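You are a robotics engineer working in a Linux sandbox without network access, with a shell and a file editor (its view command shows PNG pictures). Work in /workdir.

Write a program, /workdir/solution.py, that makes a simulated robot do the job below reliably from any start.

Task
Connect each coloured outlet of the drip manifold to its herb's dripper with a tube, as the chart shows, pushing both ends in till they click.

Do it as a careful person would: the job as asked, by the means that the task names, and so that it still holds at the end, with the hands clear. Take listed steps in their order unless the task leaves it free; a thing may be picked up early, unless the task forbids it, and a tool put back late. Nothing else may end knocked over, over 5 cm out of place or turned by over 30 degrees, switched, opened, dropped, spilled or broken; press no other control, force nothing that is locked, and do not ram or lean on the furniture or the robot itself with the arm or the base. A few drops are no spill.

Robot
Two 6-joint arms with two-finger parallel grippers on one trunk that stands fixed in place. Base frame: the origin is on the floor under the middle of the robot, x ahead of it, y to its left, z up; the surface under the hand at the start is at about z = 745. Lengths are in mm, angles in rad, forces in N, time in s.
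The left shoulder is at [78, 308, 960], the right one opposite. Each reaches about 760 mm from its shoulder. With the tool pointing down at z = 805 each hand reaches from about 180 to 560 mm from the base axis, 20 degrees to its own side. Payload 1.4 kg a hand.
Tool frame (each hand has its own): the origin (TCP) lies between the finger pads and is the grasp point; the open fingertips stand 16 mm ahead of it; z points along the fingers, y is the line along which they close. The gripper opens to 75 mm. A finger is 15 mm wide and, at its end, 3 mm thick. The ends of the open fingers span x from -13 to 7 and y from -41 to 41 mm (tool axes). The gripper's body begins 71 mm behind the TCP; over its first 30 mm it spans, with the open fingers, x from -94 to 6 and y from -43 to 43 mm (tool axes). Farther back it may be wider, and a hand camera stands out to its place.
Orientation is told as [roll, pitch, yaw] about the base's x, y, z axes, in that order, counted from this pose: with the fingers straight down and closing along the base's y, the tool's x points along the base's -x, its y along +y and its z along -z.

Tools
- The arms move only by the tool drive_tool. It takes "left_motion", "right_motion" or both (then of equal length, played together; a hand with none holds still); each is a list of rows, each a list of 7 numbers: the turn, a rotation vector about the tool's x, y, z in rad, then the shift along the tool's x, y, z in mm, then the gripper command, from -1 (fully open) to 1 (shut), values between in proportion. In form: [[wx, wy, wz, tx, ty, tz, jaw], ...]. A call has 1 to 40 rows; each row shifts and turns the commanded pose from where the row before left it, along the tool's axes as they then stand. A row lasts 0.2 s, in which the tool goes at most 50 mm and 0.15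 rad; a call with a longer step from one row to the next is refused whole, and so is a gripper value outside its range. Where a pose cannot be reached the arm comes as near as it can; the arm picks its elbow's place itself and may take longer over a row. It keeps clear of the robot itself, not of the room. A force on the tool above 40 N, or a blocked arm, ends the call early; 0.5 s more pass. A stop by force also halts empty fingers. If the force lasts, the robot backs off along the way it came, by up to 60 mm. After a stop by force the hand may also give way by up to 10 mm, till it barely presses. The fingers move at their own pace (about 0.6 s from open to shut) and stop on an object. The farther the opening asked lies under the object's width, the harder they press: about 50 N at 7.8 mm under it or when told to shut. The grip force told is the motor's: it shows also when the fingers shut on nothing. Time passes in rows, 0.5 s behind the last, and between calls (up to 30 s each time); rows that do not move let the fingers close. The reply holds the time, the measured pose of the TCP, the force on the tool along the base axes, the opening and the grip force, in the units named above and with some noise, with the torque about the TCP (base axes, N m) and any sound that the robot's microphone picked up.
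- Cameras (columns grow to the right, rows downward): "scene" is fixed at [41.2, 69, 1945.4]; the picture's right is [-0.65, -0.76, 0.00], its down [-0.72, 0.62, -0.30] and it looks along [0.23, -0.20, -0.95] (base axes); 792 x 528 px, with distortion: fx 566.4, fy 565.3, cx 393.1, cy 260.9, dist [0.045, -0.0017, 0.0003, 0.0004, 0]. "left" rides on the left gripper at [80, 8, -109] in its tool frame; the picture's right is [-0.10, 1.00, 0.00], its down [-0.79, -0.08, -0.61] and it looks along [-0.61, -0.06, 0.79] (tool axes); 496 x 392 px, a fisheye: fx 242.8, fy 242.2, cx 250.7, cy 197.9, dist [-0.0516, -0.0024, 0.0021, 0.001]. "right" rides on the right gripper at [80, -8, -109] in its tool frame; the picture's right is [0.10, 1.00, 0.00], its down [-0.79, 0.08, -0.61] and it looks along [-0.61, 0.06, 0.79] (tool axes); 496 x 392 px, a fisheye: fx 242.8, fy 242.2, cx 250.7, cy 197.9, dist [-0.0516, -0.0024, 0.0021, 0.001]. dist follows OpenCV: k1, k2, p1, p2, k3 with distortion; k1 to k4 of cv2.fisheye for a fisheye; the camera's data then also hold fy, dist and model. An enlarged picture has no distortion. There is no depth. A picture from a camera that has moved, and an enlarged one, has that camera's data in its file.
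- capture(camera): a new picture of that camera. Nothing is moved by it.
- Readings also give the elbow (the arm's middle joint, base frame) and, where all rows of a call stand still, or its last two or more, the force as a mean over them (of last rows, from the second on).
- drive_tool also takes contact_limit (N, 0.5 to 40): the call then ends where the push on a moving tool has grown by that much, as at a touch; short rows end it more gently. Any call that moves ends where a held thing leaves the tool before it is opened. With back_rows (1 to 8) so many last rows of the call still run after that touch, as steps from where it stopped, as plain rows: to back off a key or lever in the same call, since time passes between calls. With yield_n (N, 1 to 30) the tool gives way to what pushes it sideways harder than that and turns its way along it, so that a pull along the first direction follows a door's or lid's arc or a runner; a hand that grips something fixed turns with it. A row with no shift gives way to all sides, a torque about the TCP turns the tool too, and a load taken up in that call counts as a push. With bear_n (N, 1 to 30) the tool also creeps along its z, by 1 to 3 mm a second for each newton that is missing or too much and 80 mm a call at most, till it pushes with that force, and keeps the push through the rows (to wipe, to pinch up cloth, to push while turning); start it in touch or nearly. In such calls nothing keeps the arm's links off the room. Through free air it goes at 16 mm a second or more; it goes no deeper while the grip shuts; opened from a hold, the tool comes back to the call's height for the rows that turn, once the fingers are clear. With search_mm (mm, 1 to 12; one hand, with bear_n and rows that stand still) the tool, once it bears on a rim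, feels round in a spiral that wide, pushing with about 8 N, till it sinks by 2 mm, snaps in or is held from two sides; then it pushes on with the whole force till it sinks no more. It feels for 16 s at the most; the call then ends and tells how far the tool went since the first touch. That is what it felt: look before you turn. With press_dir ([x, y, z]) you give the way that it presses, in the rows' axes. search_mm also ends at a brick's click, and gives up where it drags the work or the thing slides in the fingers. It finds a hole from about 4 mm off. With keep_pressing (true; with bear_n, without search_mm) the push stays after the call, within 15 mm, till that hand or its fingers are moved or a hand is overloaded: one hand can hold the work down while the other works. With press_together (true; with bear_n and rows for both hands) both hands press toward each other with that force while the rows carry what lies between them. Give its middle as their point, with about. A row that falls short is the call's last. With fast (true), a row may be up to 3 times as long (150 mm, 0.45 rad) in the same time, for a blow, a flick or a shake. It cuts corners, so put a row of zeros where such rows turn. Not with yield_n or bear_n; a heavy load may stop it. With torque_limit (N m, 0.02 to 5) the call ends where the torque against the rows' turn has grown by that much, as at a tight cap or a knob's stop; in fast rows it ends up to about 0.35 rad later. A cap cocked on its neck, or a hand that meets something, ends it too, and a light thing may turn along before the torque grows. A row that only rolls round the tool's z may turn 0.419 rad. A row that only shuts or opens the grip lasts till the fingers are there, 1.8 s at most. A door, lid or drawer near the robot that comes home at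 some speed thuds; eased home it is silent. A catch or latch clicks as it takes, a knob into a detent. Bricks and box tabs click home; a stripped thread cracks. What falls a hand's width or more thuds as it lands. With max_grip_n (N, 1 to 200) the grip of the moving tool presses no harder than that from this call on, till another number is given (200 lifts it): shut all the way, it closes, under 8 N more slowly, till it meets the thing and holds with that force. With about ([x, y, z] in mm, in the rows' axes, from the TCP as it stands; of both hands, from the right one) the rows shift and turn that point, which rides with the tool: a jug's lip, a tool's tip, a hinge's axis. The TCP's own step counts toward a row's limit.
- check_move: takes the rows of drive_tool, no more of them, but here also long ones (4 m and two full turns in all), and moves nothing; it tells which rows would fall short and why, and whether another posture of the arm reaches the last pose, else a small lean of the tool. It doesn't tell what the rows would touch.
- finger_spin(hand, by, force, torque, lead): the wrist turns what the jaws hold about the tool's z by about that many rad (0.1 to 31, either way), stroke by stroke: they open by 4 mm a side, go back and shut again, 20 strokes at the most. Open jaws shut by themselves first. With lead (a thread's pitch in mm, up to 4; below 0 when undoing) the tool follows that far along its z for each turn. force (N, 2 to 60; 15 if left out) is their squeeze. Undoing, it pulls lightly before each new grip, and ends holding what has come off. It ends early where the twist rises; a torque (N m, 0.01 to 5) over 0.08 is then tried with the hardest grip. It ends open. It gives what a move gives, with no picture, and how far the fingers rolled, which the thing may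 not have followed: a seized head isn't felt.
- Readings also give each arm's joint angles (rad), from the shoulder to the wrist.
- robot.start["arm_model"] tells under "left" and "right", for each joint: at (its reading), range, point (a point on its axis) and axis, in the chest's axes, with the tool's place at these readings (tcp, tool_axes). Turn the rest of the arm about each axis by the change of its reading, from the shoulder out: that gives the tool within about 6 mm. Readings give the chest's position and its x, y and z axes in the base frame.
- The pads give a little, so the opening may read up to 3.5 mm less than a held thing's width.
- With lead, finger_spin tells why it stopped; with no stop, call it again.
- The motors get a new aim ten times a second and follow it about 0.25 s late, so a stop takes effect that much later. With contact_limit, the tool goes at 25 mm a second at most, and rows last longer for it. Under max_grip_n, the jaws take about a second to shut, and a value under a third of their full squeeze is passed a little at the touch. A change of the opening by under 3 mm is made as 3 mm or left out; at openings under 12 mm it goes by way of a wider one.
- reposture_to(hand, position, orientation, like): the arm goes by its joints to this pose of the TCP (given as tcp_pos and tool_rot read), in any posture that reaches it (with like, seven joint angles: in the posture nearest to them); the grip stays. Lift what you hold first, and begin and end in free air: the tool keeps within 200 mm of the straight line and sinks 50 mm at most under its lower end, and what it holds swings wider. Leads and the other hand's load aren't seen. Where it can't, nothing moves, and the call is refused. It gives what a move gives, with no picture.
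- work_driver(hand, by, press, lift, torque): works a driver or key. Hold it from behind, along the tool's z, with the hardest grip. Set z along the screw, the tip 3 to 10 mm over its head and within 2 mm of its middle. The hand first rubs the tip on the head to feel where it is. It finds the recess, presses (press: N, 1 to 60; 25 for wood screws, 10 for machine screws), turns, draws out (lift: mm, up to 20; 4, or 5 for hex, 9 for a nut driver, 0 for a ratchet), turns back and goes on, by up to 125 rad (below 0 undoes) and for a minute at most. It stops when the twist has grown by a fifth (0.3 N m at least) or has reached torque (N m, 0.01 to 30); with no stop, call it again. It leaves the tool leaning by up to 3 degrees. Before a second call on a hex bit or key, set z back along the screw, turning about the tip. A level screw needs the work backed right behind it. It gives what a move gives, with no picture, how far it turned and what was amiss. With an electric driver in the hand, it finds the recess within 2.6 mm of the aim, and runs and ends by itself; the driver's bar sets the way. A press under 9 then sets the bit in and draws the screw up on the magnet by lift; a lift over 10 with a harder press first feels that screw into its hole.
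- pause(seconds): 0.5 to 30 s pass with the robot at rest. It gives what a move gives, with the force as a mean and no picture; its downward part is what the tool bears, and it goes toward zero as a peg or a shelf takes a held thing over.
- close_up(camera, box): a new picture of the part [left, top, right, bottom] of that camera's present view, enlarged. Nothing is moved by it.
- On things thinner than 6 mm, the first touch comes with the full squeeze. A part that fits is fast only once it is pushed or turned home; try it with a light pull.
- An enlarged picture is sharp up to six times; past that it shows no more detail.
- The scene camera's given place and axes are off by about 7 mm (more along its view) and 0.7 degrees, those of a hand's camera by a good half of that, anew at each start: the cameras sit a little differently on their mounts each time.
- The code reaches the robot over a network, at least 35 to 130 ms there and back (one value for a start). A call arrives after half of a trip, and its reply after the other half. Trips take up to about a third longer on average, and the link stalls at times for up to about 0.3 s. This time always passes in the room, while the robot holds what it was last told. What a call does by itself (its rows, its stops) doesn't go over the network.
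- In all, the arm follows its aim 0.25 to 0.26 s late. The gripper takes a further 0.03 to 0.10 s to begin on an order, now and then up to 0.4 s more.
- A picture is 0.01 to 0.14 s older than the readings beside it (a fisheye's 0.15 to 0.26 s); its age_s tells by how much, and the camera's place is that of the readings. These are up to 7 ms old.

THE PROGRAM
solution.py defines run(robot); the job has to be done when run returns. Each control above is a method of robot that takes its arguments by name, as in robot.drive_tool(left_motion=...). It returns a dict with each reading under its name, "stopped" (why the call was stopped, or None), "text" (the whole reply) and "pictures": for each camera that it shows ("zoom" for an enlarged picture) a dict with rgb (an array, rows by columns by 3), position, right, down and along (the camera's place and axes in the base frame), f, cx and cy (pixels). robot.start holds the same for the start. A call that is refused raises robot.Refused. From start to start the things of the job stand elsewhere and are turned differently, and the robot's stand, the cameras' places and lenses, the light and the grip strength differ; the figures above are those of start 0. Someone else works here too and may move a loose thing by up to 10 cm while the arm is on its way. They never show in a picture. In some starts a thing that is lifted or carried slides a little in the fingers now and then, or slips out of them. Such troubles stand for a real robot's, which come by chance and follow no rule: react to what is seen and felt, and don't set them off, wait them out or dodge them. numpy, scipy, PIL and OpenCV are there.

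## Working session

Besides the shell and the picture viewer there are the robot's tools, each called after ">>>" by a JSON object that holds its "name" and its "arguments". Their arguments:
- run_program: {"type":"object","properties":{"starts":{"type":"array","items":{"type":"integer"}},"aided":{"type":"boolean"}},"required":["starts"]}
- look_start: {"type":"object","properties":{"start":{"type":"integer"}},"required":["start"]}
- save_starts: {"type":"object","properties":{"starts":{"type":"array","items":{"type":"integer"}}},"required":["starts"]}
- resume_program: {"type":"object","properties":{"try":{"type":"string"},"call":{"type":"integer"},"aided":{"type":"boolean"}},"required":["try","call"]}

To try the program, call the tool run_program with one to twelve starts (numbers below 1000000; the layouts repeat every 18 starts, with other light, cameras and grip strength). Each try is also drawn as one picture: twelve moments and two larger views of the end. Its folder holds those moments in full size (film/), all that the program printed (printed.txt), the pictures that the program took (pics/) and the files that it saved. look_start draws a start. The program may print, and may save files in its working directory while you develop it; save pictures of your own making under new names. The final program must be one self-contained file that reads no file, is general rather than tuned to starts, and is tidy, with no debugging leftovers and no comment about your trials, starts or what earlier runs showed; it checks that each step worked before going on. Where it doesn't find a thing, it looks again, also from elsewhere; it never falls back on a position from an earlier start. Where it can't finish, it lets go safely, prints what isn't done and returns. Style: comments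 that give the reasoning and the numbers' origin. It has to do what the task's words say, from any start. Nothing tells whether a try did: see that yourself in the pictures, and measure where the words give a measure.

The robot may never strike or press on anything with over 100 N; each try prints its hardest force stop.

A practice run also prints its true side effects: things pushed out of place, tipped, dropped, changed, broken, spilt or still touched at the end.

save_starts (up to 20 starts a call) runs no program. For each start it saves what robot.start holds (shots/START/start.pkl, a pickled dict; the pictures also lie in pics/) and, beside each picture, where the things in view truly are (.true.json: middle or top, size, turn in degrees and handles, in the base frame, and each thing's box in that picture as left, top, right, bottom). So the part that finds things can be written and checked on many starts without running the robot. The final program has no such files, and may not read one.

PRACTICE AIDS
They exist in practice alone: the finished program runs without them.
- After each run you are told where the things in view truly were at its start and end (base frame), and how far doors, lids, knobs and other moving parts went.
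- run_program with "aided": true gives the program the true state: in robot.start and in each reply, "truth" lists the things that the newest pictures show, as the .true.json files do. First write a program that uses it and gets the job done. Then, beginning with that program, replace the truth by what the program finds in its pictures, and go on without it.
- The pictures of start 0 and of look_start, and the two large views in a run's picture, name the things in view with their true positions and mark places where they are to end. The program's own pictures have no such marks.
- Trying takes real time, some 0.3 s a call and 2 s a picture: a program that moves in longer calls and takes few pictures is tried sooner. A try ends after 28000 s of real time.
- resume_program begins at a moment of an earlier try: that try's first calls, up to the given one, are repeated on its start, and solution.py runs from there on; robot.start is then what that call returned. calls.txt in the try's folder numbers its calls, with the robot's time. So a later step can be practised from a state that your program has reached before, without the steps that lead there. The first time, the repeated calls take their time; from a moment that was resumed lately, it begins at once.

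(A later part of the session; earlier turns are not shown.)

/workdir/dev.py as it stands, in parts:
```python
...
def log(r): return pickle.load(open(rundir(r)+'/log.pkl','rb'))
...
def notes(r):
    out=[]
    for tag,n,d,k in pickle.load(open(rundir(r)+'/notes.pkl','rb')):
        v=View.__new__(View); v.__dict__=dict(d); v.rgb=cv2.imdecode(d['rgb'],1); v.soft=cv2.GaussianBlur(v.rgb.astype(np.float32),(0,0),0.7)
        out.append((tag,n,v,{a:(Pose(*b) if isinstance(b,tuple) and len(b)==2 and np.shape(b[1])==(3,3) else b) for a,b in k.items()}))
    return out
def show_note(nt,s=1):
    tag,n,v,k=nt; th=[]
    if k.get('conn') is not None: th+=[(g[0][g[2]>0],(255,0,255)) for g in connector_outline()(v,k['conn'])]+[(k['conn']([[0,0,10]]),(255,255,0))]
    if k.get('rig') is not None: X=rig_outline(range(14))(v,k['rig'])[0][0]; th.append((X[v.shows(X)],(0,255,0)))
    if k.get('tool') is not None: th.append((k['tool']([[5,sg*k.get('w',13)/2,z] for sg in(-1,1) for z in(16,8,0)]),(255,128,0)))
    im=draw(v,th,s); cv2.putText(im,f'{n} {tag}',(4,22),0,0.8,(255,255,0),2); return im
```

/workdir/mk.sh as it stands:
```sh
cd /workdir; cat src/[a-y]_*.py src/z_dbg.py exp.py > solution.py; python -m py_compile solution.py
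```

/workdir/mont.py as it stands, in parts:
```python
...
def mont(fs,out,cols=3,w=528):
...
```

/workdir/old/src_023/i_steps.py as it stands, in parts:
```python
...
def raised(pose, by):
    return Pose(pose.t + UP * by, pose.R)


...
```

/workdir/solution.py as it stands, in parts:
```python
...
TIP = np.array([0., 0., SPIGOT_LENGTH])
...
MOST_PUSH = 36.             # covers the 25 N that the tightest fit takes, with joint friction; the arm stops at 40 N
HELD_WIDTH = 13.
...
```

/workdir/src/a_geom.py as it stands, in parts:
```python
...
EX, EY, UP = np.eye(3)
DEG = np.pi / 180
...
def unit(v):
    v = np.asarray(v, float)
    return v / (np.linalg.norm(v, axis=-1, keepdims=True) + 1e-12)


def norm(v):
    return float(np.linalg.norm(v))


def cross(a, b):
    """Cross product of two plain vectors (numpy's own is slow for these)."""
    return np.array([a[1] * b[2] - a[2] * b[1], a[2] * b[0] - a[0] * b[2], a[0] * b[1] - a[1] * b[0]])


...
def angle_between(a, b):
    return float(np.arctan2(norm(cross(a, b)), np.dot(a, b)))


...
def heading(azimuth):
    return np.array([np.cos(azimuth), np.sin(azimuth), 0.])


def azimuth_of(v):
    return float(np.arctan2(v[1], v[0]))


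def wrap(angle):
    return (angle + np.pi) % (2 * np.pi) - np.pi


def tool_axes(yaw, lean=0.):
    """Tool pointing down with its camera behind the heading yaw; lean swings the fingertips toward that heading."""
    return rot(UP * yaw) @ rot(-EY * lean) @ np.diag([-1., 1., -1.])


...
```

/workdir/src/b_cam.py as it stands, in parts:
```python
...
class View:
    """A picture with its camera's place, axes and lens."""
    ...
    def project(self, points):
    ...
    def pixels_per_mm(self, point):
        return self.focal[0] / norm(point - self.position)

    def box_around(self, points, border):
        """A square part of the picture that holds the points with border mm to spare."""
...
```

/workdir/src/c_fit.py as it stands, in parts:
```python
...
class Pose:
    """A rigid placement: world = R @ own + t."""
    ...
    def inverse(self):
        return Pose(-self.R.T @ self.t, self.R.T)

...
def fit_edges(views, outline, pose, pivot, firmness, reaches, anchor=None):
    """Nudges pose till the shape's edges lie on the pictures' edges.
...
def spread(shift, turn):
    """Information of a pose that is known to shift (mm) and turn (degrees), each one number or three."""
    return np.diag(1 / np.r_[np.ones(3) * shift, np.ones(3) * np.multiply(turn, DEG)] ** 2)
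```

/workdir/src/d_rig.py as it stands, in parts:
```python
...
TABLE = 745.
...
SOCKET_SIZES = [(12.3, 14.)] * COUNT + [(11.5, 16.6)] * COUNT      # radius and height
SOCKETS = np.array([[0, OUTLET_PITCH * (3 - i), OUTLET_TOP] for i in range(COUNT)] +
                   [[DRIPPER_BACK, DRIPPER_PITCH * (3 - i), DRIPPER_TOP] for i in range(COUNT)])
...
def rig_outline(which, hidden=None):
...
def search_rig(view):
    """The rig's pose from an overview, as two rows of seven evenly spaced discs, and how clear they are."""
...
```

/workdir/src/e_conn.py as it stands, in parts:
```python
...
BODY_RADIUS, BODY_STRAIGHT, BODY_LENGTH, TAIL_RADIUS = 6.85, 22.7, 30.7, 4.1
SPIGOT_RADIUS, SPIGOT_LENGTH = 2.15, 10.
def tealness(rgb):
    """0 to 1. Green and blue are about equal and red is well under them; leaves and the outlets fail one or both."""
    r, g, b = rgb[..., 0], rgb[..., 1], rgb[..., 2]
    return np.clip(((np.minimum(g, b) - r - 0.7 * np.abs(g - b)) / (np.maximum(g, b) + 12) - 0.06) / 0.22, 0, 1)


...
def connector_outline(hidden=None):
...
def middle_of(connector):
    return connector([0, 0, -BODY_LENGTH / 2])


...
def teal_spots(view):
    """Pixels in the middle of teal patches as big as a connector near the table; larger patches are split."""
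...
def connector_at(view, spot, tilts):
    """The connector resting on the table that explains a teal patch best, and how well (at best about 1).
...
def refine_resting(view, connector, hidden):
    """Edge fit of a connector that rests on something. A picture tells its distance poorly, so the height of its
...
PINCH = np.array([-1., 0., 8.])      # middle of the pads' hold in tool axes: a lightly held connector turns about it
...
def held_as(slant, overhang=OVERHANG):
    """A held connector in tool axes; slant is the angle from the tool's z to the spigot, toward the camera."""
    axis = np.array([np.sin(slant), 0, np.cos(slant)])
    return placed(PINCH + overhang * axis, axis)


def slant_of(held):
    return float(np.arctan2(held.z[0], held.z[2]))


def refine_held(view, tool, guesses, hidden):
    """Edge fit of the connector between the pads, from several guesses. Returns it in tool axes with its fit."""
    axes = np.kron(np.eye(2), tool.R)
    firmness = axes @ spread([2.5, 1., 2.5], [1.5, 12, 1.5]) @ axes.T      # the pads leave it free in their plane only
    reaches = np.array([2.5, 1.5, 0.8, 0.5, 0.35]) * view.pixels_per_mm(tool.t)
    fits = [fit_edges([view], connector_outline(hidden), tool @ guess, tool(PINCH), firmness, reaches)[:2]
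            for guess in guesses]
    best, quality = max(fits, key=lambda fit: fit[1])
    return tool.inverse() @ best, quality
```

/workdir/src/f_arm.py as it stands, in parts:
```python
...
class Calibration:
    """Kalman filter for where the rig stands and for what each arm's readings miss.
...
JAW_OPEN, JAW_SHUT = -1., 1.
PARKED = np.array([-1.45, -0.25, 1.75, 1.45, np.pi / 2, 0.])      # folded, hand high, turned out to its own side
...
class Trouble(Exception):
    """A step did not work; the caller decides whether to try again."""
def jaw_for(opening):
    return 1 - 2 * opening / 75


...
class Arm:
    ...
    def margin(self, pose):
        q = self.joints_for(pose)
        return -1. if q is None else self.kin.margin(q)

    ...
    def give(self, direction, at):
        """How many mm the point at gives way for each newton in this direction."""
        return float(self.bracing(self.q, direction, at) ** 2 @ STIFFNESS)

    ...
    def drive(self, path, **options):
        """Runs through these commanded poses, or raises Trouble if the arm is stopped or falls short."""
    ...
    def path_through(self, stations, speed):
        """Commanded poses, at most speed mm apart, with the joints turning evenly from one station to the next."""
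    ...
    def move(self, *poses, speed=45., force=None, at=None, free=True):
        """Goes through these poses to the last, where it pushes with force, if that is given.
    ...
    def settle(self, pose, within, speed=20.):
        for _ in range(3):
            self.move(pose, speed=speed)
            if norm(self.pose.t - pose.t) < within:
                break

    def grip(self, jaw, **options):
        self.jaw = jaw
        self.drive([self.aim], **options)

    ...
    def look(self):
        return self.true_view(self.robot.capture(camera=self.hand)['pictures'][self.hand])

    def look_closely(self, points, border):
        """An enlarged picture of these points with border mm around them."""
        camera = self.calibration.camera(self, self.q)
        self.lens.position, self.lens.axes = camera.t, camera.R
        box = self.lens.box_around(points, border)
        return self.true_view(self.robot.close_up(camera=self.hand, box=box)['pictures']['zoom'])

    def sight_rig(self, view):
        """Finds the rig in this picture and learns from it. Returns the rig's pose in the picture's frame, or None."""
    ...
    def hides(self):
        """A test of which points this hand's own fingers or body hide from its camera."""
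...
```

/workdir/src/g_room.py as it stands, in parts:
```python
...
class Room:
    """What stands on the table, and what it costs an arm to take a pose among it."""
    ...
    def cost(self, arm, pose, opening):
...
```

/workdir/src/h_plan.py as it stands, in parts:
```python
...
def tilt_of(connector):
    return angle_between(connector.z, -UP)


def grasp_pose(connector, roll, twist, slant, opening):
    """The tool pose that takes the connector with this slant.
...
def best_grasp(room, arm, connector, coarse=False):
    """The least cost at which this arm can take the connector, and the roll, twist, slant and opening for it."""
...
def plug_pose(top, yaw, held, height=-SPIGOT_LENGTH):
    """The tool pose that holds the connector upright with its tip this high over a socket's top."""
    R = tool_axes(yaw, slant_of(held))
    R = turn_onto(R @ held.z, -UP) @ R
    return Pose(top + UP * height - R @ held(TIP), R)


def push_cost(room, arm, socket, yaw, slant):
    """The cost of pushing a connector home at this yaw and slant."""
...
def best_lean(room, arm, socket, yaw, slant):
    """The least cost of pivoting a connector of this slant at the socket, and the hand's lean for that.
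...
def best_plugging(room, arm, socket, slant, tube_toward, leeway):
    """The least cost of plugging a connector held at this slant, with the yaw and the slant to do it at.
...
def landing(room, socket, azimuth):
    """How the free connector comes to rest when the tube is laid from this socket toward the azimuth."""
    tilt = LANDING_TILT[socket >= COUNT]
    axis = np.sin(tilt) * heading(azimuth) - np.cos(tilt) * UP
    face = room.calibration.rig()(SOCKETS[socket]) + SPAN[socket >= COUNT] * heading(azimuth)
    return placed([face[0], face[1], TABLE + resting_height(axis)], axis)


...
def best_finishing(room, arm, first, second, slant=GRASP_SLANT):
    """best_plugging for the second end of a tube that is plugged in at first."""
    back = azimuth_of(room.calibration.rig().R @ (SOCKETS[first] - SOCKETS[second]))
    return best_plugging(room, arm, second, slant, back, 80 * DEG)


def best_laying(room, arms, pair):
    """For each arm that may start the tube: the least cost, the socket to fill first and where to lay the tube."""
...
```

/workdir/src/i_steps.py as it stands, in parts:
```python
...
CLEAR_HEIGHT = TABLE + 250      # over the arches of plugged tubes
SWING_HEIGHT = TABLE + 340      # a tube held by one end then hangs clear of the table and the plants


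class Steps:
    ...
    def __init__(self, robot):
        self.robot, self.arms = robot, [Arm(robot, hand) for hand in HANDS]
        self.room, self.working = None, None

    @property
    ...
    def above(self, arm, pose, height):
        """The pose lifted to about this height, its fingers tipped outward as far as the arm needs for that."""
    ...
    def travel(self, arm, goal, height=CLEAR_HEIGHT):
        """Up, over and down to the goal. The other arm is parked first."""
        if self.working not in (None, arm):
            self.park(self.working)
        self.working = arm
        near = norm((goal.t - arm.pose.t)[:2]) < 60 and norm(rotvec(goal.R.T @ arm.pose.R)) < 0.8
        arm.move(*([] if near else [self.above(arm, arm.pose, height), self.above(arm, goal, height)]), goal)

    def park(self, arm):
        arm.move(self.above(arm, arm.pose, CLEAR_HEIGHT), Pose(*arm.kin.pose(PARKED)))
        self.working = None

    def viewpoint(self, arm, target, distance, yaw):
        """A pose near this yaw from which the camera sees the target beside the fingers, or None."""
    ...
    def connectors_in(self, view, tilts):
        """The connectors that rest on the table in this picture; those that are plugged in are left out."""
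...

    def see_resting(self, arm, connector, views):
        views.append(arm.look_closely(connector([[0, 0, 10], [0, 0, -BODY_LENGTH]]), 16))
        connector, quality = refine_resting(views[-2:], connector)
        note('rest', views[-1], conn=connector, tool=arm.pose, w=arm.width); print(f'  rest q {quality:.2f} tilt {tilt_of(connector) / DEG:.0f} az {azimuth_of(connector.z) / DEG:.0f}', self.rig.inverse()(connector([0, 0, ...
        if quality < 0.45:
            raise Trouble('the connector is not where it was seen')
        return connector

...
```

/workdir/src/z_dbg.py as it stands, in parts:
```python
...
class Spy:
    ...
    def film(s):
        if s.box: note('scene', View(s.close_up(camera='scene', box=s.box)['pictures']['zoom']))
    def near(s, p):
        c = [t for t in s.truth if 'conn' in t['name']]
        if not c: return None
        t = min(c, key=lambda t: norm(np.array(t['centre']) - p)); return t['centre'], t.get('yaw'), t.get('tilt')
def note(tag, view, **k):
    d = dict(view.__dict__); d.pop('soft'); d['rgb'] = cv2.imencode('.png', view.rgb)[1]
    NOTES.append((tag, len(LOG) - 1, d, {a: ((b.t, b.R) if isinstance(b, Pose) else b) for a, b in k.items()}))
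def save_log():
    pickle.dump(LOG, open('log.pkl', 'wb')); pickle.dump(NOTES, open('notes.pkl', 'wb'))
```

```bash
cd /workdir; python - <<'E'
p='/workdir/src/i_steps.py'; s=open(p).read()
a=s.index("    def see_resting(self"); 
s=s[:a]+'''    def see_resting(self, arm, connector):
        """A close look at a connector that should still be about where it was."""
        view = arm.look_closely(connector([TIP, [0, 0, -BODY_LENGTH]]), 22)
        guesses = [connector] + [connector_at(view, spot, ANY_TILT)[0] for spot in teal_spots(view)]
        fits = [refine_resting(view, guess, arm.hides()) for guess in guesses]
        change = lambda c: norm(c.t - connector.t) / 100 + angle_between(c.z, connector.z) / 3
        found, quality = max(fits, key=lambda fit: fit[1] - change(fit[0]))
        note('rest', view, conn=found, tool=arm.pose, w=arm.width); print(f'  rest q {quality:.2f} {fits[0][1]:.2f} tilt {tilt_of(found) / DEG:.0f} az {azimuth_of(found.z) / DEG:.0f}', self.rig.inverse()(found([0, 0, -10])), self.robot.near(found.t))  #dbg
        if quality < 0.45 or norm(found.t - connector.t) > 30:
            raise Trouble('the connector is not where it was seen')
        return found

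    def see_held(self, arm, guesses, also=()):
        """The connector in the hand, in tool axes, and the picture that shows it."""
        points = (arm.pose @ guesses[0])([TIP, [0, 0, -BODY_LENGTH]])
        view = arm.look_closely(np.vstack([points, *also]), 9)
        held, quality = refine_held(view, arm.pose, guesses, arm.hides())
        if quality < 0.6:
            guesses = guesses + [held_as(s * DEG, o) for s in (10, 30, 50, 70, 90) for o in (10, 15, 20)]
            held, quality = refine_held(view, arm.pose, guesses, arm.hides())
        c = arm.pose @ held; print(f'  held slant {slant_of(held) / DEG:.1f} lat {held.z[1] / DEG:.1f} face', held.t, f'over {overhang_of(held):.1f} q {quality:.2f} tilt {tilt_of(c) / DEG:.1f} w {arm.width}', self.robot.near(c.t))  #dbg
        if not also or quality < 0.4: note('held', view, conn=c, tool=arm.pose, w=arm.width)  #dbg
        if arm.width < 9 or quality < 0.4:
            raise Trouble('the connector is not in the hand')
        return held, view

    def take(self, arm, connector):
        """Picks up a connector that was seen a moment ago, and returns how it is held."""
        for height in (60., 22.):
            grasp = best_grasp(self.room, arm, connector)[1]
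            if grasp is None:
                raise Trouble('the connector cannot be reached')
            print('  grasp', np.array(grasp[:3]) / DEG, grasp[3])  #dbg
            arm.jaw = jaw_for(grasp[3])
            self.travel(arm, self.above(arm, grasp_pose(connector, *grasp), connector.t[2] + height))
            connector = self.see_resting(arm, connector)
        for lift in (14, 6, 6):      # the hand may nudge the tube as it comes down, so it looks once more
            pose = grasp_pose(connector, *grasp)
            arm.settle(raised(pose, lift), 1.5)
            arm.move(raised(pose, -1), speed=8, free=False)
            connector = self.see_resting(arm, connector)
            miss = grasp_pose(connector, *grasp)(PINCH) - arm.pose(PINCH)
            print('  miss', miss @ connector.z, miss @ pose.R)  #dbg
            if abs(miss @ connector.z) < 2.5 and norm(miss) < 4.5:
                break
        self.taken_at = arm.pose
        expected = arm.pose.inverse() @ connector
        arm.grip(JAW_SHUT, max_grip_n=200)
        arm.move(self.above(arm, pose, pose.t[2] + 35), speed=15)
        guesses = [held_as(slant_of(expected) + d * DEG, overhang_of(expected)) for d in (0, 10, -10)]
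        return self.see_held(arm, guesses)[0]

    # ------------------------------------------------------------ plugging

    def see_both(self, arm, socket, top, guesses):
        """The held connector and the socket's top from one picture, so that the camera's errors cancel."""
        held, view = self.see_held(arm, guesses, [top, top - UP * 14])
        guess, best = Pose(self.rig.t + top - self.rig(SOCKETS[socket]), self.rig.R), (0.35, top)
        for doubt in (1.5, 4.):
            reaches = np.array([1.7 * doubt, doubt, 1.2, 0.8, 0.5]) * view.pixels_per_mm(top)
            rig, quality, _ = fit_edges([view], rig_outline([socket], arm.hides()), guess, top,
                                        spread([doubt, doubt, doubt / 2], 0.2), reaches)
            best = max(best, (quality, rig(SOCKETS[socket])), key=lambda fit: fit[0])
            if quality > 0.65:
                break
        quality, top = best; note('both', view, conn=arm.pose @ held, rig=Pose(self.rig.t + top - self.rig(SOCKETS[socket]), self.rig.R), tool=arm.pose, w=arm.width); print(f'     socket q {quality:.2f}', top - self.rig(SOCKETS[socket]), 'tip', tool_axes(azimuth_of(-arm.pose.R[:, 0])).T @ ((arm.pose @ held)(TIP) - top) * [-1, 1, -1])  #dbg
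        return held, best[1]

    def pivot(self, arm, socket, top, yaw, lean, slant, held):
        """Turns the connector between the pads to this slant.

        With a light grip, the spigot's tip is held against the socket's side while the hand swings over it.
        """
        ahead, R, lever = heading(yaw), tool_axes(yaw, lean), overhang_of(held) + SPIGOT_LENGTH
        rest = top + ahead * (SOCKET_SIZES[socket][0] + 1.5) - UP * 5.5
        at_tilt = lambda tilt: Pose(rest + lever * (np.sin(tilt) * ahead + np.cos(tilt) * UP) - R @ PINCH, R)
        first, last = slant_of(held) - lean, max(slant - lean - 8 * DEG, -18 * DEG)      # it springs back by about 8
        start = Pose(rest + 4 * ahead - R @ held(TIP), R)
        arm.move(raised(start, 12), speed=15)
        arm.move(start, speed=8)
        arm.grip(JAW_SHUT, max_grip_n=3)
        push = 3.
        for share in (0.5, 1., 1., 1.):
            pose = at_tilt(first + share * (last - first))
            arm.move(pose, speed=6, force=-push * ahead, at=PINCH)
            short = (arm.pose(PINCH) - pose(PINCH)) @ ahead
            print(f'  pivot push {push:.1f} short {short:.1f} dz {(arm.pose(PINCH) - pose(PINCH))[2]:.1f} give {arm.give(ahead, PINCH):.1f}', arm.force, self.robot.grip)  #dbg
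            if share == 1 and short < 2:
                break
            push = float(np.clip(push + short / arm.give(ahead, PINCH), 0, 9))
        reached = lean + np.arcsin(np.clip((arm.pose(PINCH) - rest) @ ahead / lever, -1, 1))
        arm.grip(JAW_SHUT, max_grip_n=200)
        arm.move(Pose(arm.pose.t + 3 * ahead, R), Pose(arm.pose.t + 3 * ahead + 14 * UP, R), speed=10, free=False)
        guesses = [held_as(reached + d * DEG, overhang_of(held)) for d in (8, 0, 20)]
        return self.see_both(arm, socket, top, guesses + [held])

    def straighten(self, arm, socket, top, yaw, slant, held):
        """Pivots till the connector is held near enough to the planned slant."""
        for _ in range(3):
            worse = push_cost(self.room, arm, socket, yaw, slant_of(held)) - push_cost(self.room, arm, socket, yaw, slant)
            lean = best_lean(self.room, arm, socket, yaw, slant_of(held))[1]
            if lean is None or slant_of(held) < slant + (15 if worse < 1 else 5) * DEG:
                break
            held, top = self.pivot(arm, socket, top, yaw, lean, slant, held)
        return held, top

    def enter(self, arm, socket, top, yaw, held):
        """Sets the spigot into the hole with a light push; where it meets the rim instead, it aims anew."""
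        arm.move(plug_pose(top, yaw, held, 7.), speed=15)
        held, top = self.see_both(arm, socket, top, [held])
        for _ in range(6):
            arm.settle(plug_pose(top, yaw, held, 3.), 1.2, speed=10)
            arm.move(plug_pose(top, yaw, held, -3.), speed=4, force=-UP * 6., at=held(TIP))
            held, top = self.see_both(arm, socket, top, [held])
            tip = (arm.pose @ held)(TIP) - top
            if tip[2] < -1.5 and norm(tip[:2]) < 3:
                return held, top
            arm.move(raised(arm.pose, 5), speed=10, free=False)
        raise Trouble('the spigot does not find the hole')

    def press(self, arm, yaw, held):
        """Pushes straight down, harder step by step, till the click is heard."""
        for force in (15., 22., 29., MOST_PUSH):
            arm.move(plug_pose((arm.pose @ held)(TIP), yaw, held, 0.), speed=10, force=-UP * force, at=held(TIP))
            print('  press', force, arm.force, self.robot.near(arm.pose.t))  #dbg
            if 'snap' in arm.heard or 'click' in arm.heard:
                return True
        return False

    def plug(self, arm, socket, yaw, slant, held):
        """From a little above the socket to the click, and then the hand lets go and backs off."""
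        view = arm.look()
        rig = arm.sight_rig(view) or self.rig
        note('rig', view, rig=rig)  #dbg
        held, top = self.see_both(arm, socket, rig(SOCKETS[socket]), [held])
        for _ in range(3):
            held, top = self.straighten(arm, socket, top, yaw, slant, held)
            held, top = self.enter(arm, socket, top, yaw, held)
            entered = arm.pose
            clicked = self.press(arm, yaw, held)
            eased = Pose([*entered.t[:2], max(arm.pose.t[2], plug_pose(top, yaw, held).t[2])], entered.R)
            arm.move(eased, speed=12, force=-UP * 3., at=held(TIP))
            held, top = self.see_both(arm, socket, top, [held])
            if clicked:
                self.room.filled.add(socket)
                arm.grip(jaw_for(26))
                arm.move(self.above(arm, arm.pose, arm.pose.t[2] + 60), speed=15)
                return
            arm.move(raised(arm.pose, 16), speed=8, free=False)
            held, top = self.see_both(arm, socket, top, [held])
        raise Trouble('the connector does not click')

    def over_socket(self, arm, socket, toward, leeway, held):
        """The yaw and slant to plug at, and the pose in which the hand waits beside the socket's top."""
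        _, yaw, slant = best_plugging(self.room, arm, socket, slant_of(held), toward, leeway)
        if yaw is None:
            raise Trouble('the socket cannot be reached')
        R = tool_axes(yaw, best_lean(self.room, arm, socket, yaw, slant_of(held))[1])
        return yaw, slant, Pose(self.rig(SOCKETS[socket]) + 18 * heading(yaw) + 14 * UP - R @ held(TIP), R)

    def lay(self, arm, socket, azimuth, held):
        """Carries a loose tube to the socket and lets its hanging end down toward the azimuth."""
        yaw, slant, goal = self.over_socket(arm, socket, azimuth, 20 * DEG, held)
        options = [Pose(goal.t + out * heading(azimuth) + 55 * UP, tool_axes(yaw + share * wrap(azimuth - yaw), 20 * DEG))
                   for out in (90, 60, 30) for share in (1., 0.66, 0.33, 0.)]
        outside_pose = next((pose for pose in options if self.room.cost(arm, pose, HELD_WIDTH) < 3), raised(goal, 30))
        print(f'  lay az {azimuth / DEG:.0f} yaw {yaw / DEG:.0f} slant {slant / DEG:.0f} lay yaw {azimuth_of(-outside_pose.R[:, 0]) / DEG:.0f}')  #dbg
        high = self.above(arm, outside_pose, SWING_HEIGHT)
        arm.move(self.above(arm, arm.pose, SWING_HEIGHT), high, speed=30)
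        self.robot.film()  #dbg
        arm.move(outside_pose, raised(goal, 15), goal, speed=20)
        self.robot.film()  #dbg
        return yaw, slant

    def bring(self, arm, first, socket, held):
        """Carries the free end of a plugged tube over to its other socket, within the tube's length."""
        anchor = self.rig(SOCKETS[first])
        yaw, slant, goal = self.over_socket(arm, socket, azimuth_of(anchor - self.rig(SOCKETS[socket])), 80 * DEG, held)
        print(f'  bring yaw {wrap(yaw) / DEG:.0f} slant {slant / DEG:.0f}')  #dbg
        stations = []
        for pose in (arm.pose, goal):
            out = (pose.t - anchor) * [1, 1, 0]
            nearer = Pose(pose.t - unit(out) * max(0., norm(out) - 150), pose.R)
            stations.append(self.above(arm, nearer if arm.margin(nearer) > 0.02 else pose, anchor[2] + 150))
        arm.move(*stations, speed=25)
        self.robot.film()  #dbg
        arm.move(goal, speed=25)
        self.robot.film()  #dbg
        return yaw, slant
'''
s=s.replace('''        self.room, self.working = None, None
''','''        self.room, self.working, self.taken_at = None, None, None
''')
s=s.replace('''SWING_HEIGHT = TABLE + 340      # a tube held by one end then hangs clear of the table and the plants
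''','''SWING_HEIGHT = TABLE + 340      # a tube held by one end then hangs clear of the table and the plants
ANY_TILT = np.arange(20, 91, 10) * DEG
''')
open(p,'w').write(s)
p='/workdir/src/e_conn.py'; s=open(p).read()
s=s.replace('''def refine_held(''','''def overhang_of(held):
    return float((held.t - PINCH) @ held.z)


def refine_held(''')
open(p,'w').write(s)
E
cat > src/k_job.py <<'E'


# ---------------------------------------------------------------- the job

class Job(Steps):
    """Finds the rig, reads the chart and connects one tube after the other."""

    def __init__(self, robot):
        super().__init__(robot)
        self.loose, self.plans = [], {}

    # ------------------------------------------------------------ getting to know the table

    def survey(self):
        """Finds the rig from above, then lets each hand see it in several postures to calibrate its arm."""
        for arm in self.arms:
            arm.drive(arm.path_through([PARKED], 45))
        scene = View(self.robot.capture(camera='scene')['pictures']['scene'])
        rig, clarity = search_rig(scene)
        print('rig', rig.t, clarity); self.robot.box = scene.box_around(rig([50, 0, 80]), 400)  #dbg
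        self.room = Room(Calibration(rig))
        for arm in self.arms:
            arm.calibration = self.room.calibration
        for arm, side in zip(self.arms, (1, -1)):
            for y, x, z, yaw, lean in ((110, 60, 205, 0, 5), (170, 20, 130, -100, 10), (-60, 70, 175, 50, 30),
                                       (150, 0, 120, 0, -25), (100, 20, 140, 80, 20)):
                poses = (Pose(self.rig([x, side * (y + out), z]), tool_axes(side * yaw * DEG, lean * DEG))
                         for out in np.arange(0, 400, 25))
                pose = next((pose for pose in poses if self.room.cost(arm, pose, 75.) < 0.5), None)
                if pose:
                    self.travel(arm, pose, TABLE + 200)
                    view = arm.look()
                    r = arm.sight_rig(view)
                    note('survey', view, rig=r)  #dbg
            self.loose += self.look_beside(arm, side)

    def look_at(self, arm, target, yaw, distance=260.):
        """A picture of this place, with the calibration refreshed by it."""
        pose = self.viewpoint(arm, target, distance, yaw)
        if pose is None:
            raise Trouble('there is no pose to look from')
        arm.jaw = JAW_OPEN
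        self.travel(arm, pose)
        view = arm.look()
        r = arm.sight_rig(view)
        note('zone', view, rig=r)  #dbg
        return view

    def look_beside(self, arm, side):
        """The loose tubes' connectors on one side of the rig."""
        view = self.look_at(arm, self.rig([-10, side * 335, 0]), 0.)
        return [c for c in self.connectors_in(view, [90 * DEG]) if c.z[0] < -0.3 and side * self.rig.inverse()(c.t)[1] > 230]

    # ------------------------------------------------------------ connecting

    def plan(self, pairs):
        """How each arm would lay each tube, given those before it."""
        room = Room(self.room.calibration)
        room.filled, room.joined = set(self.room.filled), list(self.room.joined)
        for pair in pairs:
            self.plans[pair] = best_laying(room, self.arms, pair)
            room.filled |= set(pair)
            room.joined.append(pair)

    def choose_tube(self, pairs):
        """The arm and the loose connector for the first of these pairs, so that the later ones get theirs too."""
        taking = np.array([[best_grasp(self.room, arm, c)[0] for c in self.loose] for arm in self.arms])
        laying = np.array([[self.plans[pair][arm][0] for pair in pairs] for arm in self.arms])
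        apart = np.array([[norm(self.rig(SOCKETS[pair[0]]) - c.t) for c in self.loose] for pair in pairs])
        costs = np.minimum(laying[:, :, None] + taking[:, None, :] + apart / 300, 100.)
        chosen = dict(zip(*linear_sum_assignment(costs.min(0) - 50. * (np.arange(len(pairs)) == 0)[:, None])))
        if 0 not in chosen or costs[:, 0, chosen[0]].min() >= 100:
            raise Trouble('no loose tube is within reach')
        return self.arms[costs[:, 0, chosen[0]].argmin()], self.loose.pop(chosen[0])

    def start_tube(self, pairs):
        """Plugs a loose tube in at one socket of the first pair. Returns that socket and where the tube points."""
        arm, connector = self.choose_tube(pairs)
        _, first, azimuth = self.plans[pairs[0]][arm]
        print('TUBE', pairs[0], arm.hand, first, round(azimuth / DEG), self.robot.n, self.robot.t)  #dbg
        held = self.take(arm, connector)
        self.plug(arm, first, *self.lay(arm, first, azimuth, held), held)
        self.robot.film()  #dbg
        return first, azimuth

    def finish_tube(self, first, second, azimuth):
        """Takes the free end of the tube that is plugged in at first, and plugs it in at second."""
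        expected = landing(self.room, first, azimuth)
        finishing = {arm: best_finishing(self.room, arm, first, second)[0] for arm in self.arms}
        best_arm = lambda c: min(self.arms, key=lambda arm: min(best_grasp(self.room, arm, c)[0], 50) + finishing[arm])
        view = self.look_at(best_arm(expected), expected.t, azimuth + np.pi)
        unlike = lambda c: norm(c.t - expected.t) + 60 * angle_between(c.z, expected.z)
        connector = min(self.connectors_in(view, ANY_TILT), key=unlike, default=None)
        if connector is None or unlike(connector) > 130:
            raise Trouble('the free end is not in sight')
        arm = best_arm(connector)
        note('e2', view, conn=connector); d = connector.t - self.rig(SOCKETS[first]); print(' E2', arm.hand, self.robot.n, 'landed', round(norm(d[:2])), round(azimuth_of(d) / DEG), round(tilt_of(connector) / DEG), round(azimuth_of(connector.z) / DEG))  #dbg
        held = self.take(arm, connector)
        self.plug(arm, second, *self.bring(arm, first, second, held), held)
        self.robot.film()  #dbg

    def connect_all(self, pairs):
        pairs = sorted(pairs, key=lambda pair: abs(SOCKETS[pair[1], 1]) + 0.1 * abs(SOCKETS[pair[0], 1]))
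        self.plan(pairs)
        while pairs:
            first, azimuth = self.start_tube(pairs)
            self.finish_tube(first, sum(pairs[0]) - first, azimuth)
            self.room.joined.append(pairs.pop(0))
E
cat > exp.py <<'E'
M=[1,0,4,2,3,6,5]
def run(robot):
    robot=Spy(robot)
    try:
        J=Job(robot); J.survey()
        print('rig',J.room.calibration.state[:3],[J.rig.inverse()(c.t)[:2] for c in J.loose])
        J.connect_all([(o,7+d) for o,d in enumerate(M)])
        J.park(J.working); robot.film()
    finally: save_log()
E
sh mk.sh
```

```text
(no output)
```

>>> {"name": "run_program", "arguments": {"starts": [6,2], "aided": true}}

```text
start 6: the program crashed; ended at 92 s after 48 calls; force stops 0; side effects: none; picture: runs/024_start6/film.png
truly, at the start (base frame, mm): drip tube middle [478.0, 364.0, 749.0]; tube connector middle [318.0, 360.0, 752.0], turned -89.0 degrees; tube connector middle [638.0, 367.0, 752.0], turned -89.0 degrees; drip tube middle [556.0, -234.0, 749.0]; tube connector middle [396.0, -226.0, 752.0], turned -94.0 degrees; tube connector middle [716.0, -240.0, 752.0], turned -93.0 degrees; drip tube middle [465.0, 410.0, 749.0]; tube connector middle [305.0, 415.0, 752.0], turned -92.0 degrees; tube connector middle [625.0, 407.0, 752.0], turned -92.0 degrees; drip tube middle [562.0, -324.0, 749.0]; tube connector middle [402.0, -322.0, 752.0], turned -91.0 degrees; tube connector middle [723.0, -326.0, 752.0], turned -91.0 degrees; drip tube middle [525.0, 428.0, 749.0]; tube connector middle [365.0, 424.0, 752.0], turned -90.0 degrees; tube connector middle [685.0, 430.0, 752.0], turned -89.0 degrees; drip tube middle [518.0, -387.0, 749.0]
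truly, at the end (base frame, mm): drip tube middle [478.0, 364.0, 749.0]; tube connector middle [318.0, 360.0, 752.0], turned -89.0 degrees; tube connector middle [638.0, 367.0, 752.0], turned -89.0 degrees; drip tube middle [556.0, -235.0, 749.0]; tube connector middle [397.0, -219.0, 752.0], turned -100.0 degrees; tube connector middle [716.0, -240.0, 752.0], turned -92.0 degrees; drip tube middle [465.0, 410.0, 749.0]; tube connector middle [305.0, 415.0, 752.0], turned -92.0 degrees; tube connector middle [625.0, 407.0, 752.0], turned -92.0 degrees; drip tube middle [562.0, -324.0, 749.0]; tube connector middle [402.0, -322.0, 752.0], turned -91.0 degrees; tube connector middle [723.0, -326.0, 752.0], turned -91.0 degrees; drip tube middle [525.0, 428.0, 749.0]; tube connector middle [365.0, 424.0, 752.0], turned -90.0 degrees; tube connector middle [685.0, 430.0, 752.0], turned -89.0 degrees; drip tube middle [518.0, -387.0, 749.0]
rig [384.  42. 745.] 1.7097354938098461
rig [371.3  52.  745.7] [array([-74.6, 313.4]), array([-28.2, 377. ]), array([-89.4, 368.4]), array([-67.8, 421.8]), array([   4. , -277.7]), array([ -32.3, -464.3]), array([  10.1, -373.9])]
TUBE (4, 10) right 4 105 28 68.2
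  grasp [  0.   0. 100.] 23.0
  rest q 0.70 0.69 tilt 91 az 176 [  16.9 -275.4    6.2] ([396.0, -226.0, 752.0], -94.0, 90)
  grasp [  0.   0. 100.] 34.0
  rest q 0.60 0.59 tilt 91 az 176 [  16.5 -275.     6.7] ([396.0, -226.0, 752.0], -94.0, 90)
  rest q 0.56 0.56 tilt 91 az 176 [  15.7 -275.6    6.9] ([396.0, -226.0, 752.0], -94.0, 90)
  miss 1.0226984443834282 [ 2.8 -1.2  9.4]
  rest q 0.59 0.56 tilt 91 az 177 [  15.8 -275.8    6.1] ([396.0, -226.0, 752.0], -94.0, 90)
  miss -0.15247805063449368 [ 1.4 -1.3  9.2]
  rest q 0.58 0.58 tilt 92 az 176 [  15.4 -275.7    6.4] ([396.0, -226.0, 752.0], -94.0, 90)
  miss 0.18518883832516744 [ 1.9 -1.   9. ]
  held slant 88.1 lat 0.1 face [10.   3.6  4.4] over 10.9 q 0.11 tilt 80.3 w 0.0 ([397.0, -219.0, 752.0], -100.0, 90)
Traceback (most recent call last):
  File "solution.py", line 1512, in run
    J.connect_all([(o,7+d) for o,d in enumerate(M)])
    ~~~~~~~~~~~~~^^^^^^^^^^^^^^^^^^^^^^^^^^^^^^^^^^^
  File "solution.py", line 1473, in connect_all
    first, azimuth = self.start_tube(pairs)
                     ~~~~~~~~~~~~~~~^^^^^^^
  File "solution.py", line 1448, in start_tube
    held = self.take(arm, connector)
  File "solution.py", line 1229, in take
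    return self.see_held(arm, guesses)[0]
           ~~~~~~~~~~~~~^^^^^^^^^^^^^^
  File "solution.py", line 1202, in see_held
    raise Trouble('the connector is not in the hand')
<run_path>.Trouble: the connector is not in the hand

start 2: the program crashed; ended at 83 s after 31 calls; force stops 0; side effects: none; picture: runs/024_start2/film.png
truly, at the start (base frame, mm): drip tube middle [507.0, 332.0, 749.0]; tube connector middle [347.0, 324.0, 752.0], turned -87.0 degrees; tube connector middle [666.0, 340.0, 752.0], turned -87.0 degrees; drip tube middle [506.0, -320.0, 749.0]; tube connector middle [348.0, -294.0, 752.0], turned -99.0 degrees; tube connector middle [664.0, -346.0, 752.0], turned -99.0 degrees; drip tube middle [422.0, 289.0, 749.0]; tube connector middle [262.0, 300.0, 752.0], turned -94.0 degrees; tube connector middle [582.0, 278.0, 752.0], turned -94.0 degrees; drip tube middle [431.0, -286.0, 749.0]; tube connector middle [272.0, -272.0, 752.0], turned -95.0 degrees; tube connector middle [591.0, -299.0, 752.0], turned -95.0 degrees; drip tube middle [433.0, 386.0, 749.0]; tube connector middle [273.0, 392.0, 752.0], turned -93.0 degrees; tube connector middle [593.0, 378.0, 752.0], turned -93.0 degrees; drip tube middle [470.0, -396.0, 749.0]
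truly, at the end (base frame, mm): drip tube middle [507.0, 332.0, 749.0]; tube connector middle [347.0, 324.0, 752.0], turned -87.0 degrees; tube connector middle [666.0, 340.0, 752.0], turned -87.0 degrees; drip tube middle [506.0, -320.0, 749.0]; tube connector middle [348.0, -294.0, 752.0], turned -99.0 degrees; tube connector middle [664.0, -346.0, 752.0], turned -99.0 degrees; drip tube middle [422.0, 289.0, 749.0]; tube connector middle [262.0, 300.0, 752.0], turned -94.0 degrees; tube connector middle [582.0, 278.0, 752.0], turned -94.0 degrees; drip tube middle [431.0, -286.0, 749.0]; tube connector middle [272.0, -272.0, 752.0], turned -95.0 degrees; tube connector middle [591.0, -299.0, 752.0], turned -95.0 degrees; drip tube middle [433.0, 386.0, 749.0]; tube connector middle [273.0, 392.0, 752.0], turned -93.0 degrees; tube connector middle [593.0, 378.0, 752.0], turned -93.0 degrees; drip tube middle [470.0, -396.0, 749.0]
rig [340.   0. 745.] 2.1270632066789066
rig [320.3   3.2 745.8] [array([  4. , 320.6]), array([-70.3, 389.9]), array([-19.4, 489.8]), array([-81.1, 298.8]), array([   6.4, -293.1]), array([ -71.2, -273.6]), array([ -32. , -389.9])]
TUBE (4, 10) left 4 -100 28 67.0
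  grasp [  0. -14.  76.] 34.0
  rest q 0.29 0.29 tilt 92 az 177 [-68.1 300.5   5.8] ([262.0, 300.0, 752.0], -94.0, 90)
Traceback (most recent call last):
  File "solution.py", line 1512, in run
    J.connect_all([(o,7+d) for o,d in enumerate(M)])
    ~~~~~~~~~~~~~^^^^^^^^^^^^^^^^^^^^^^^^^^^^^^^^^^^
  File "solution.py", line 1473, in connect_all
    first, azimuth = self.start_tube(pairs)
                     ~~~~~~~~~~~~~~~^^^^^^^
  File "solution.py", line 1448, in start_tube
    held = self.take(arm, connector)
  File "solution.py", line 1214, in take
    connector = self.see_resting(arm, connector)
  File "solution.py", line 1188, in see_resting
    raise Trouble('the connector is not where it was seen')
<run_path>.Trouble: the connector is not where it was seen
```

```bash
cd /workdir; cat > sn2.py <<'E'
# python sn2.py COLS WIDTH run:start/sel,sel ...
exec(open('/workdir/dev.py').read())
ims=[]
for a in sys.argv[3:]:
    r,_,sel=a.partition('/'); sel=[s for s in sel.split(',') if s]
    def want(nt):
        for s in sel:
            if s.isdigit():
                if nt[1]==int(s): return True
            elif s[0].isdigit() and '-' in s:
                a,b=map(int,s.split('-'))
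                if a<=nt[1]<=b: return True
            elif s==nt[0]: return True
        return not sel
    ims+=[show_note(n) for n in notes(r) if want(n)]
mont(ims,'/workdir/v/a.png',int(sys.argv[1]),int(sys.argv[2]))
E
python sn2.py 4 400 24:6/rest,held 24:2/zone,rest
```

```text
(no output)
```

View /workdir/v/a.png

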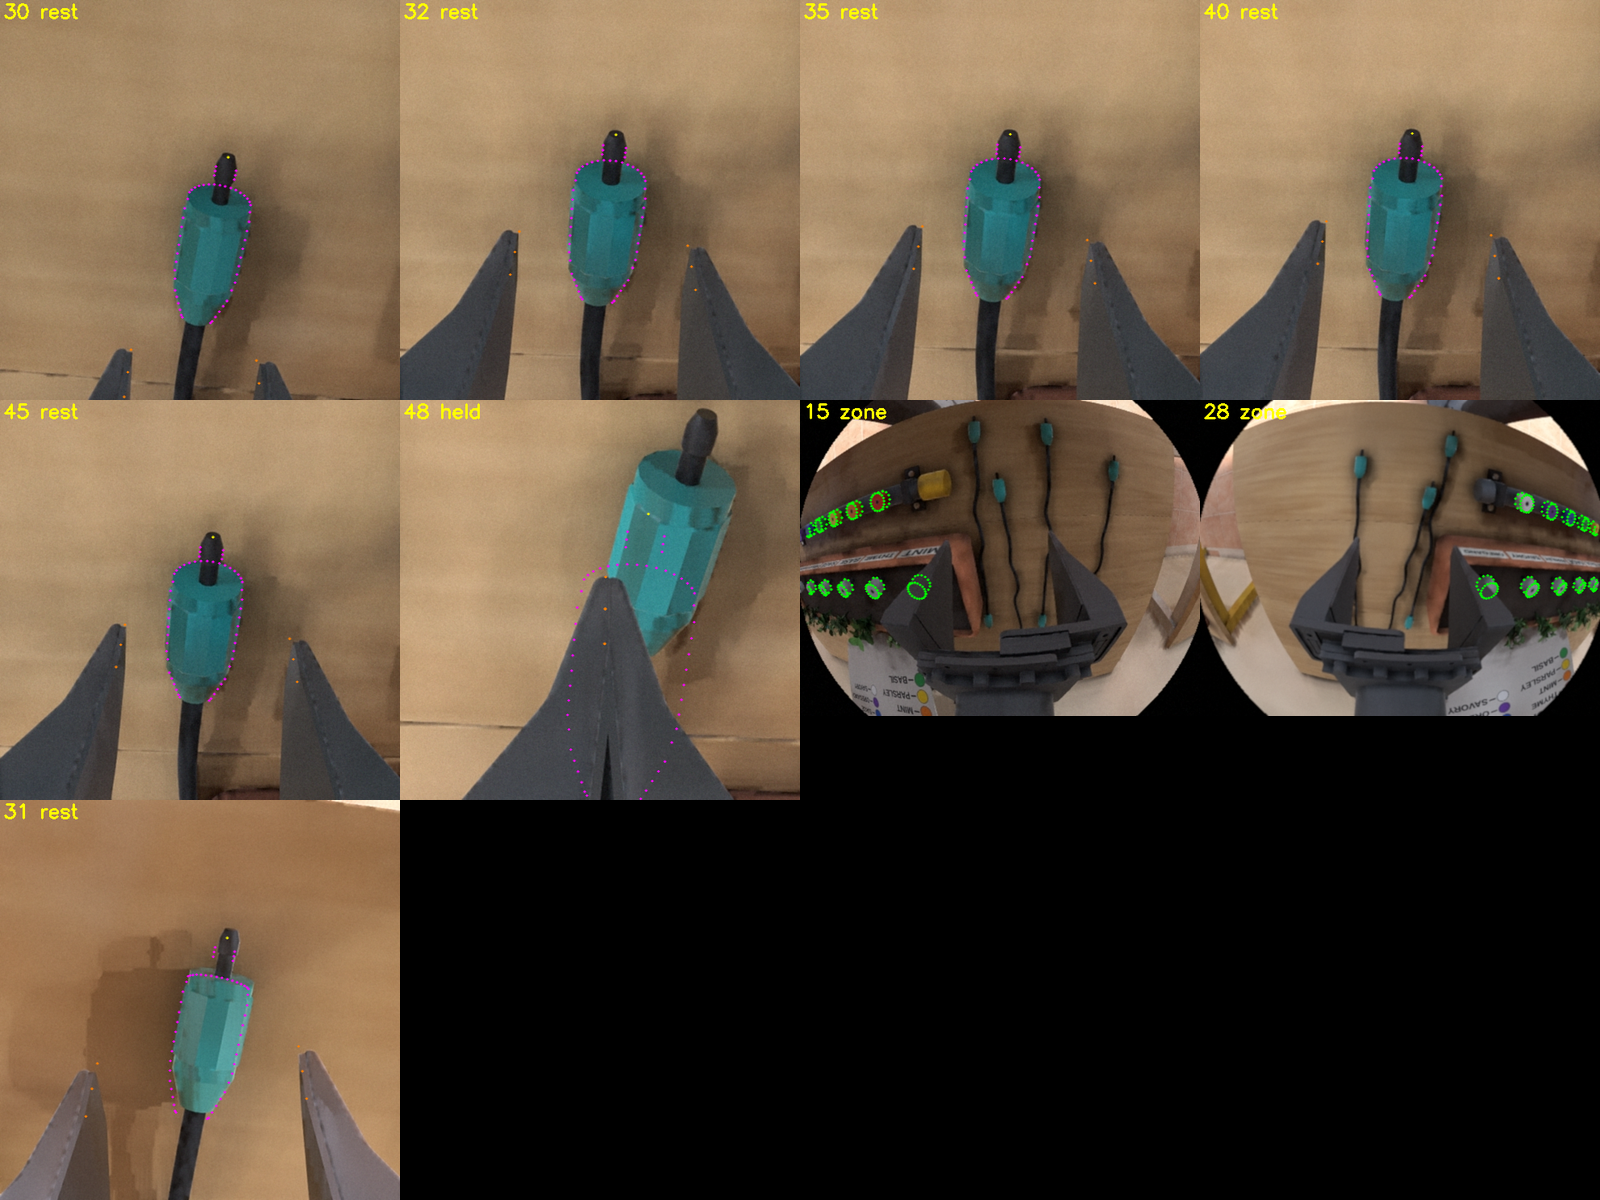

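```bash
cd /workdir; cat > t14.py <<'E'
exec(open('/workdir/dev.py').read())
L=log('24:6')
for i in range(32,48):
    n,k,r=L[i]
    if n=='drive_tool': print(i,r['right_tcp_pos'],r['right_wrist_force'],r['right_torque'],r['right_gripper_width'])
for r,n in (('24:2',31),('24:6',30),('23',31)):
    for tag,m,v,k in notes(r):
        if m==n:
            c=k['conn']; u=v.project(c([0,0,-12])).astype(int)
            print(r,[tuple(int(x) for x in v.soft[u[1],u[0]+d]) for d in range(-48,49,8)])
            print(tealness(v.soft[u[1],u[0]-48:u[0]+49:8]))
E
python t14.py
```

```text
33 [398.7, -221.9, 775.7] [0.0, 0.1, -0.4] [-0.02, 0.03, -0.01] 34.0
34 [399.2, -222.2, 772.4] [-3.3, -1.4, 9.0] [0.27, -0.72, 0.02] 34.0
36 [398.9, -222.8, 773.9] [-2.0, -0.3, 0.7] [0.01, 0.03, 0.02] 34.0
37 [398.4, -223.1, 773.2] [-2.7, -0.2, 3.6] [0.12, -0.4, 0.02] 34.0
38 [398.5, -223.3, 773.0] [-3.4, -1.1, 5.1] [0.15, -0.47, 0.05] 34.0
39 [398.2, -222.3, 772.0] [-4.8, -2.1, 10.1] [0.32, -0.69, 0.02] 34.0
41 [398.2, -222.6, 772.9] [-1.4, 0.3, 5.6] [0.18, -0.33, -0.02] 34.0
42 [398.3, -222.7, 772.6] [-3.9, -0.7, 7.9] [0.27, -0.68, -0.02] 34.0
43 [398.5, -222.7, 772.4] [-3.7, -1.6, 9.2] [0.36, -0.77, 0.06] 34.0
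44 [398.2, -222.5, 771.8] [-6.8, -2.4, 13.8] [0.59, -1.17, 0.06] 34.0
46 [402.4, -219.4, 774.6] [-2.4, -0.4, 13.5] [-0.05, 0.16, -0.01] 0.0
47 [395.3, -226.0, 786.9] [-0.7, -0.3, -0.7] [0.02, -0.01, 0.03] 0.0
24:2 [(93, 67, 43), (78, 68, 49), (77, 115, 108), (79, 110, 104), (81, 120, 114), (69, 120, 117), (53, 118, 117), (55, 119, 118), (55, 120, 118), (88, 157, 155), (90, 159, 158), (94, 155, 151), (120, 125, 104)]
[0.   0.   0.62 0.47 0.76 1.   1.   1.   1.   1.   1.   1.   0.  ]
24:6 [(122, 104, 76), (68, 102, 94), (46, 95, 90), (43, 94, 90), (43, 103, 104), (41, 111, 114), (44, 109, 111), (43, 109, 113), (37, 103, 108), (36, 101, 104), (39, 98, 102), (47, 74, 71), (73, 59, 42)]
[0.   0.55 1.   1.   1.   1.   1.   1.   1.   1.   1.   0.92 0.  ]
23 [(137, 147, 137), (54, 92, 89), (55, 94, 90), (44, 106, 106), (42, 99, 96), (43, 102, 101), (44, 104, 102), (68, 155, 163), (66, 156, 166), (67, 158, 167), (65, 159, 168), (62, 172, 180), (75, 172, 179)]
[0. 1. 1. 1. 1. 1. 1. 1. 1. 1. 1. 1. 1.]
```

```bash
cd /workdir; cat > t14.py <<'E'
exec(open('/workdir/dev.py').read())
def fit(view, connector, sz):
    leaning = connector.z[2] < -0.3
    pivot = connector([0, 0, SPIGOT_LENGTH]) if leaning else middle_of(connector)
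    level = unit(cross(UP, connector.z))
    firmness = spread([8, 8, sz], 20)
    firmness[3:, 3:] += np.outer(level, level) / ((15 if leaning else 3) * DEG) ** 2
    reaches = np.maximum(np.array([4., 3., 2., 1.2, 0.7, 0.5]) * view.pixels_per_mm(pivot), 1.5)
    return fit_edges([view], connector_outline(), connector, pivot, firmness, reaches)[:2]
ims=[]
for r in ('24:2','24:6','23'):
    for tag,m,v,k in notes(r):
        if tag=='rest':
            c=k['conn']; out=[]
            for dz in (0,6,12,-6):
                ray=unit(c.t-v.position); g=Pose(c.t+ray*dz/ray[2],c.R)
                f,q=fit(v,g,6); out.append(f'{f([0,0,-10])[2]-745:.1f} t{tilt_of(f)/DEG:.0f} q{q:.2f}')
                if r=='24:2': ims.append(show_note((tag,m,v,{'conn':f}),2))
            print(r,m,round(c([0,0,-10])[2]-745,1),round(norm(c.t-v.position)),out)
mont(ims,'v/a.png',4,500)
L=log('24:2'); 
for l in L[:32]:
    if l[0] in('capture',): print(l[2]['text'][:100])
E
python t14.py; python sn2.py 5 400 24:2/survey; cp v/a.png v/b.png; python t14.py >/dev/null
```

```text
24:2 31 6.6 190 ['0.8 t92 q0.34', '9.9 t91 q0.33', '9.2 t91 q0.33', '-3.5 t92 q0.35']
24:6 30 6.9 173 ['6.9 t92 q0.71', '7.8 t92 q0.70', '8.8 t93 q0.68', '6.2 t91 q0.67']
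24:6 32 7.4 139 ['8.4 t92 q0.59', '9.0 t93 q0.63', '9.5 t93 q0.64', '8.4 t91 q0.57']
24:6 35 7.6 136 ['8.5 t92 q0.56', '8.6 t93 q0.56', '9.3 t92 q0.57', '7.3 t91 q0.54']
24:6 40 6.8 138 ['7.2 t92 q0.58', '8.0 t93 q0.58', '8.6 t93 q0.60', '6.5 t92 q0.57']
24:6 45 7.1 137 ['7.9 t93 q0.56', '8.0 t93 q0.57', '8.7 t93 q0.57', '7.7 t91 q0.56']
23 31 5.4 191 ['5.1 t89 q0.76', '5.5 t89 q0.75', '5.3 t89 q0.77', '5.0 t89 q0.76']
23 33 8.7 147 ['6.7 t89 q0.64', '6.9 t90 q0.65', '7.4 t91 q0.65', '6.7 t90 q0.62']
23 72 11.5 187 ['11.2 t56 q0.82', '11.2 t56 q0.82', '11.3 t57 q0.82', '11.0 t56 q0.83']
23 74 11.4 150 ['9.8 t66 q0.79', '14.8 t58 q0.27', '24.0 t55 q0.15', '9.6 t66 q0.76']
taken
taken
taken
taken
taken
taken
taken
taken
taken
taken
taken
taken
taken
```

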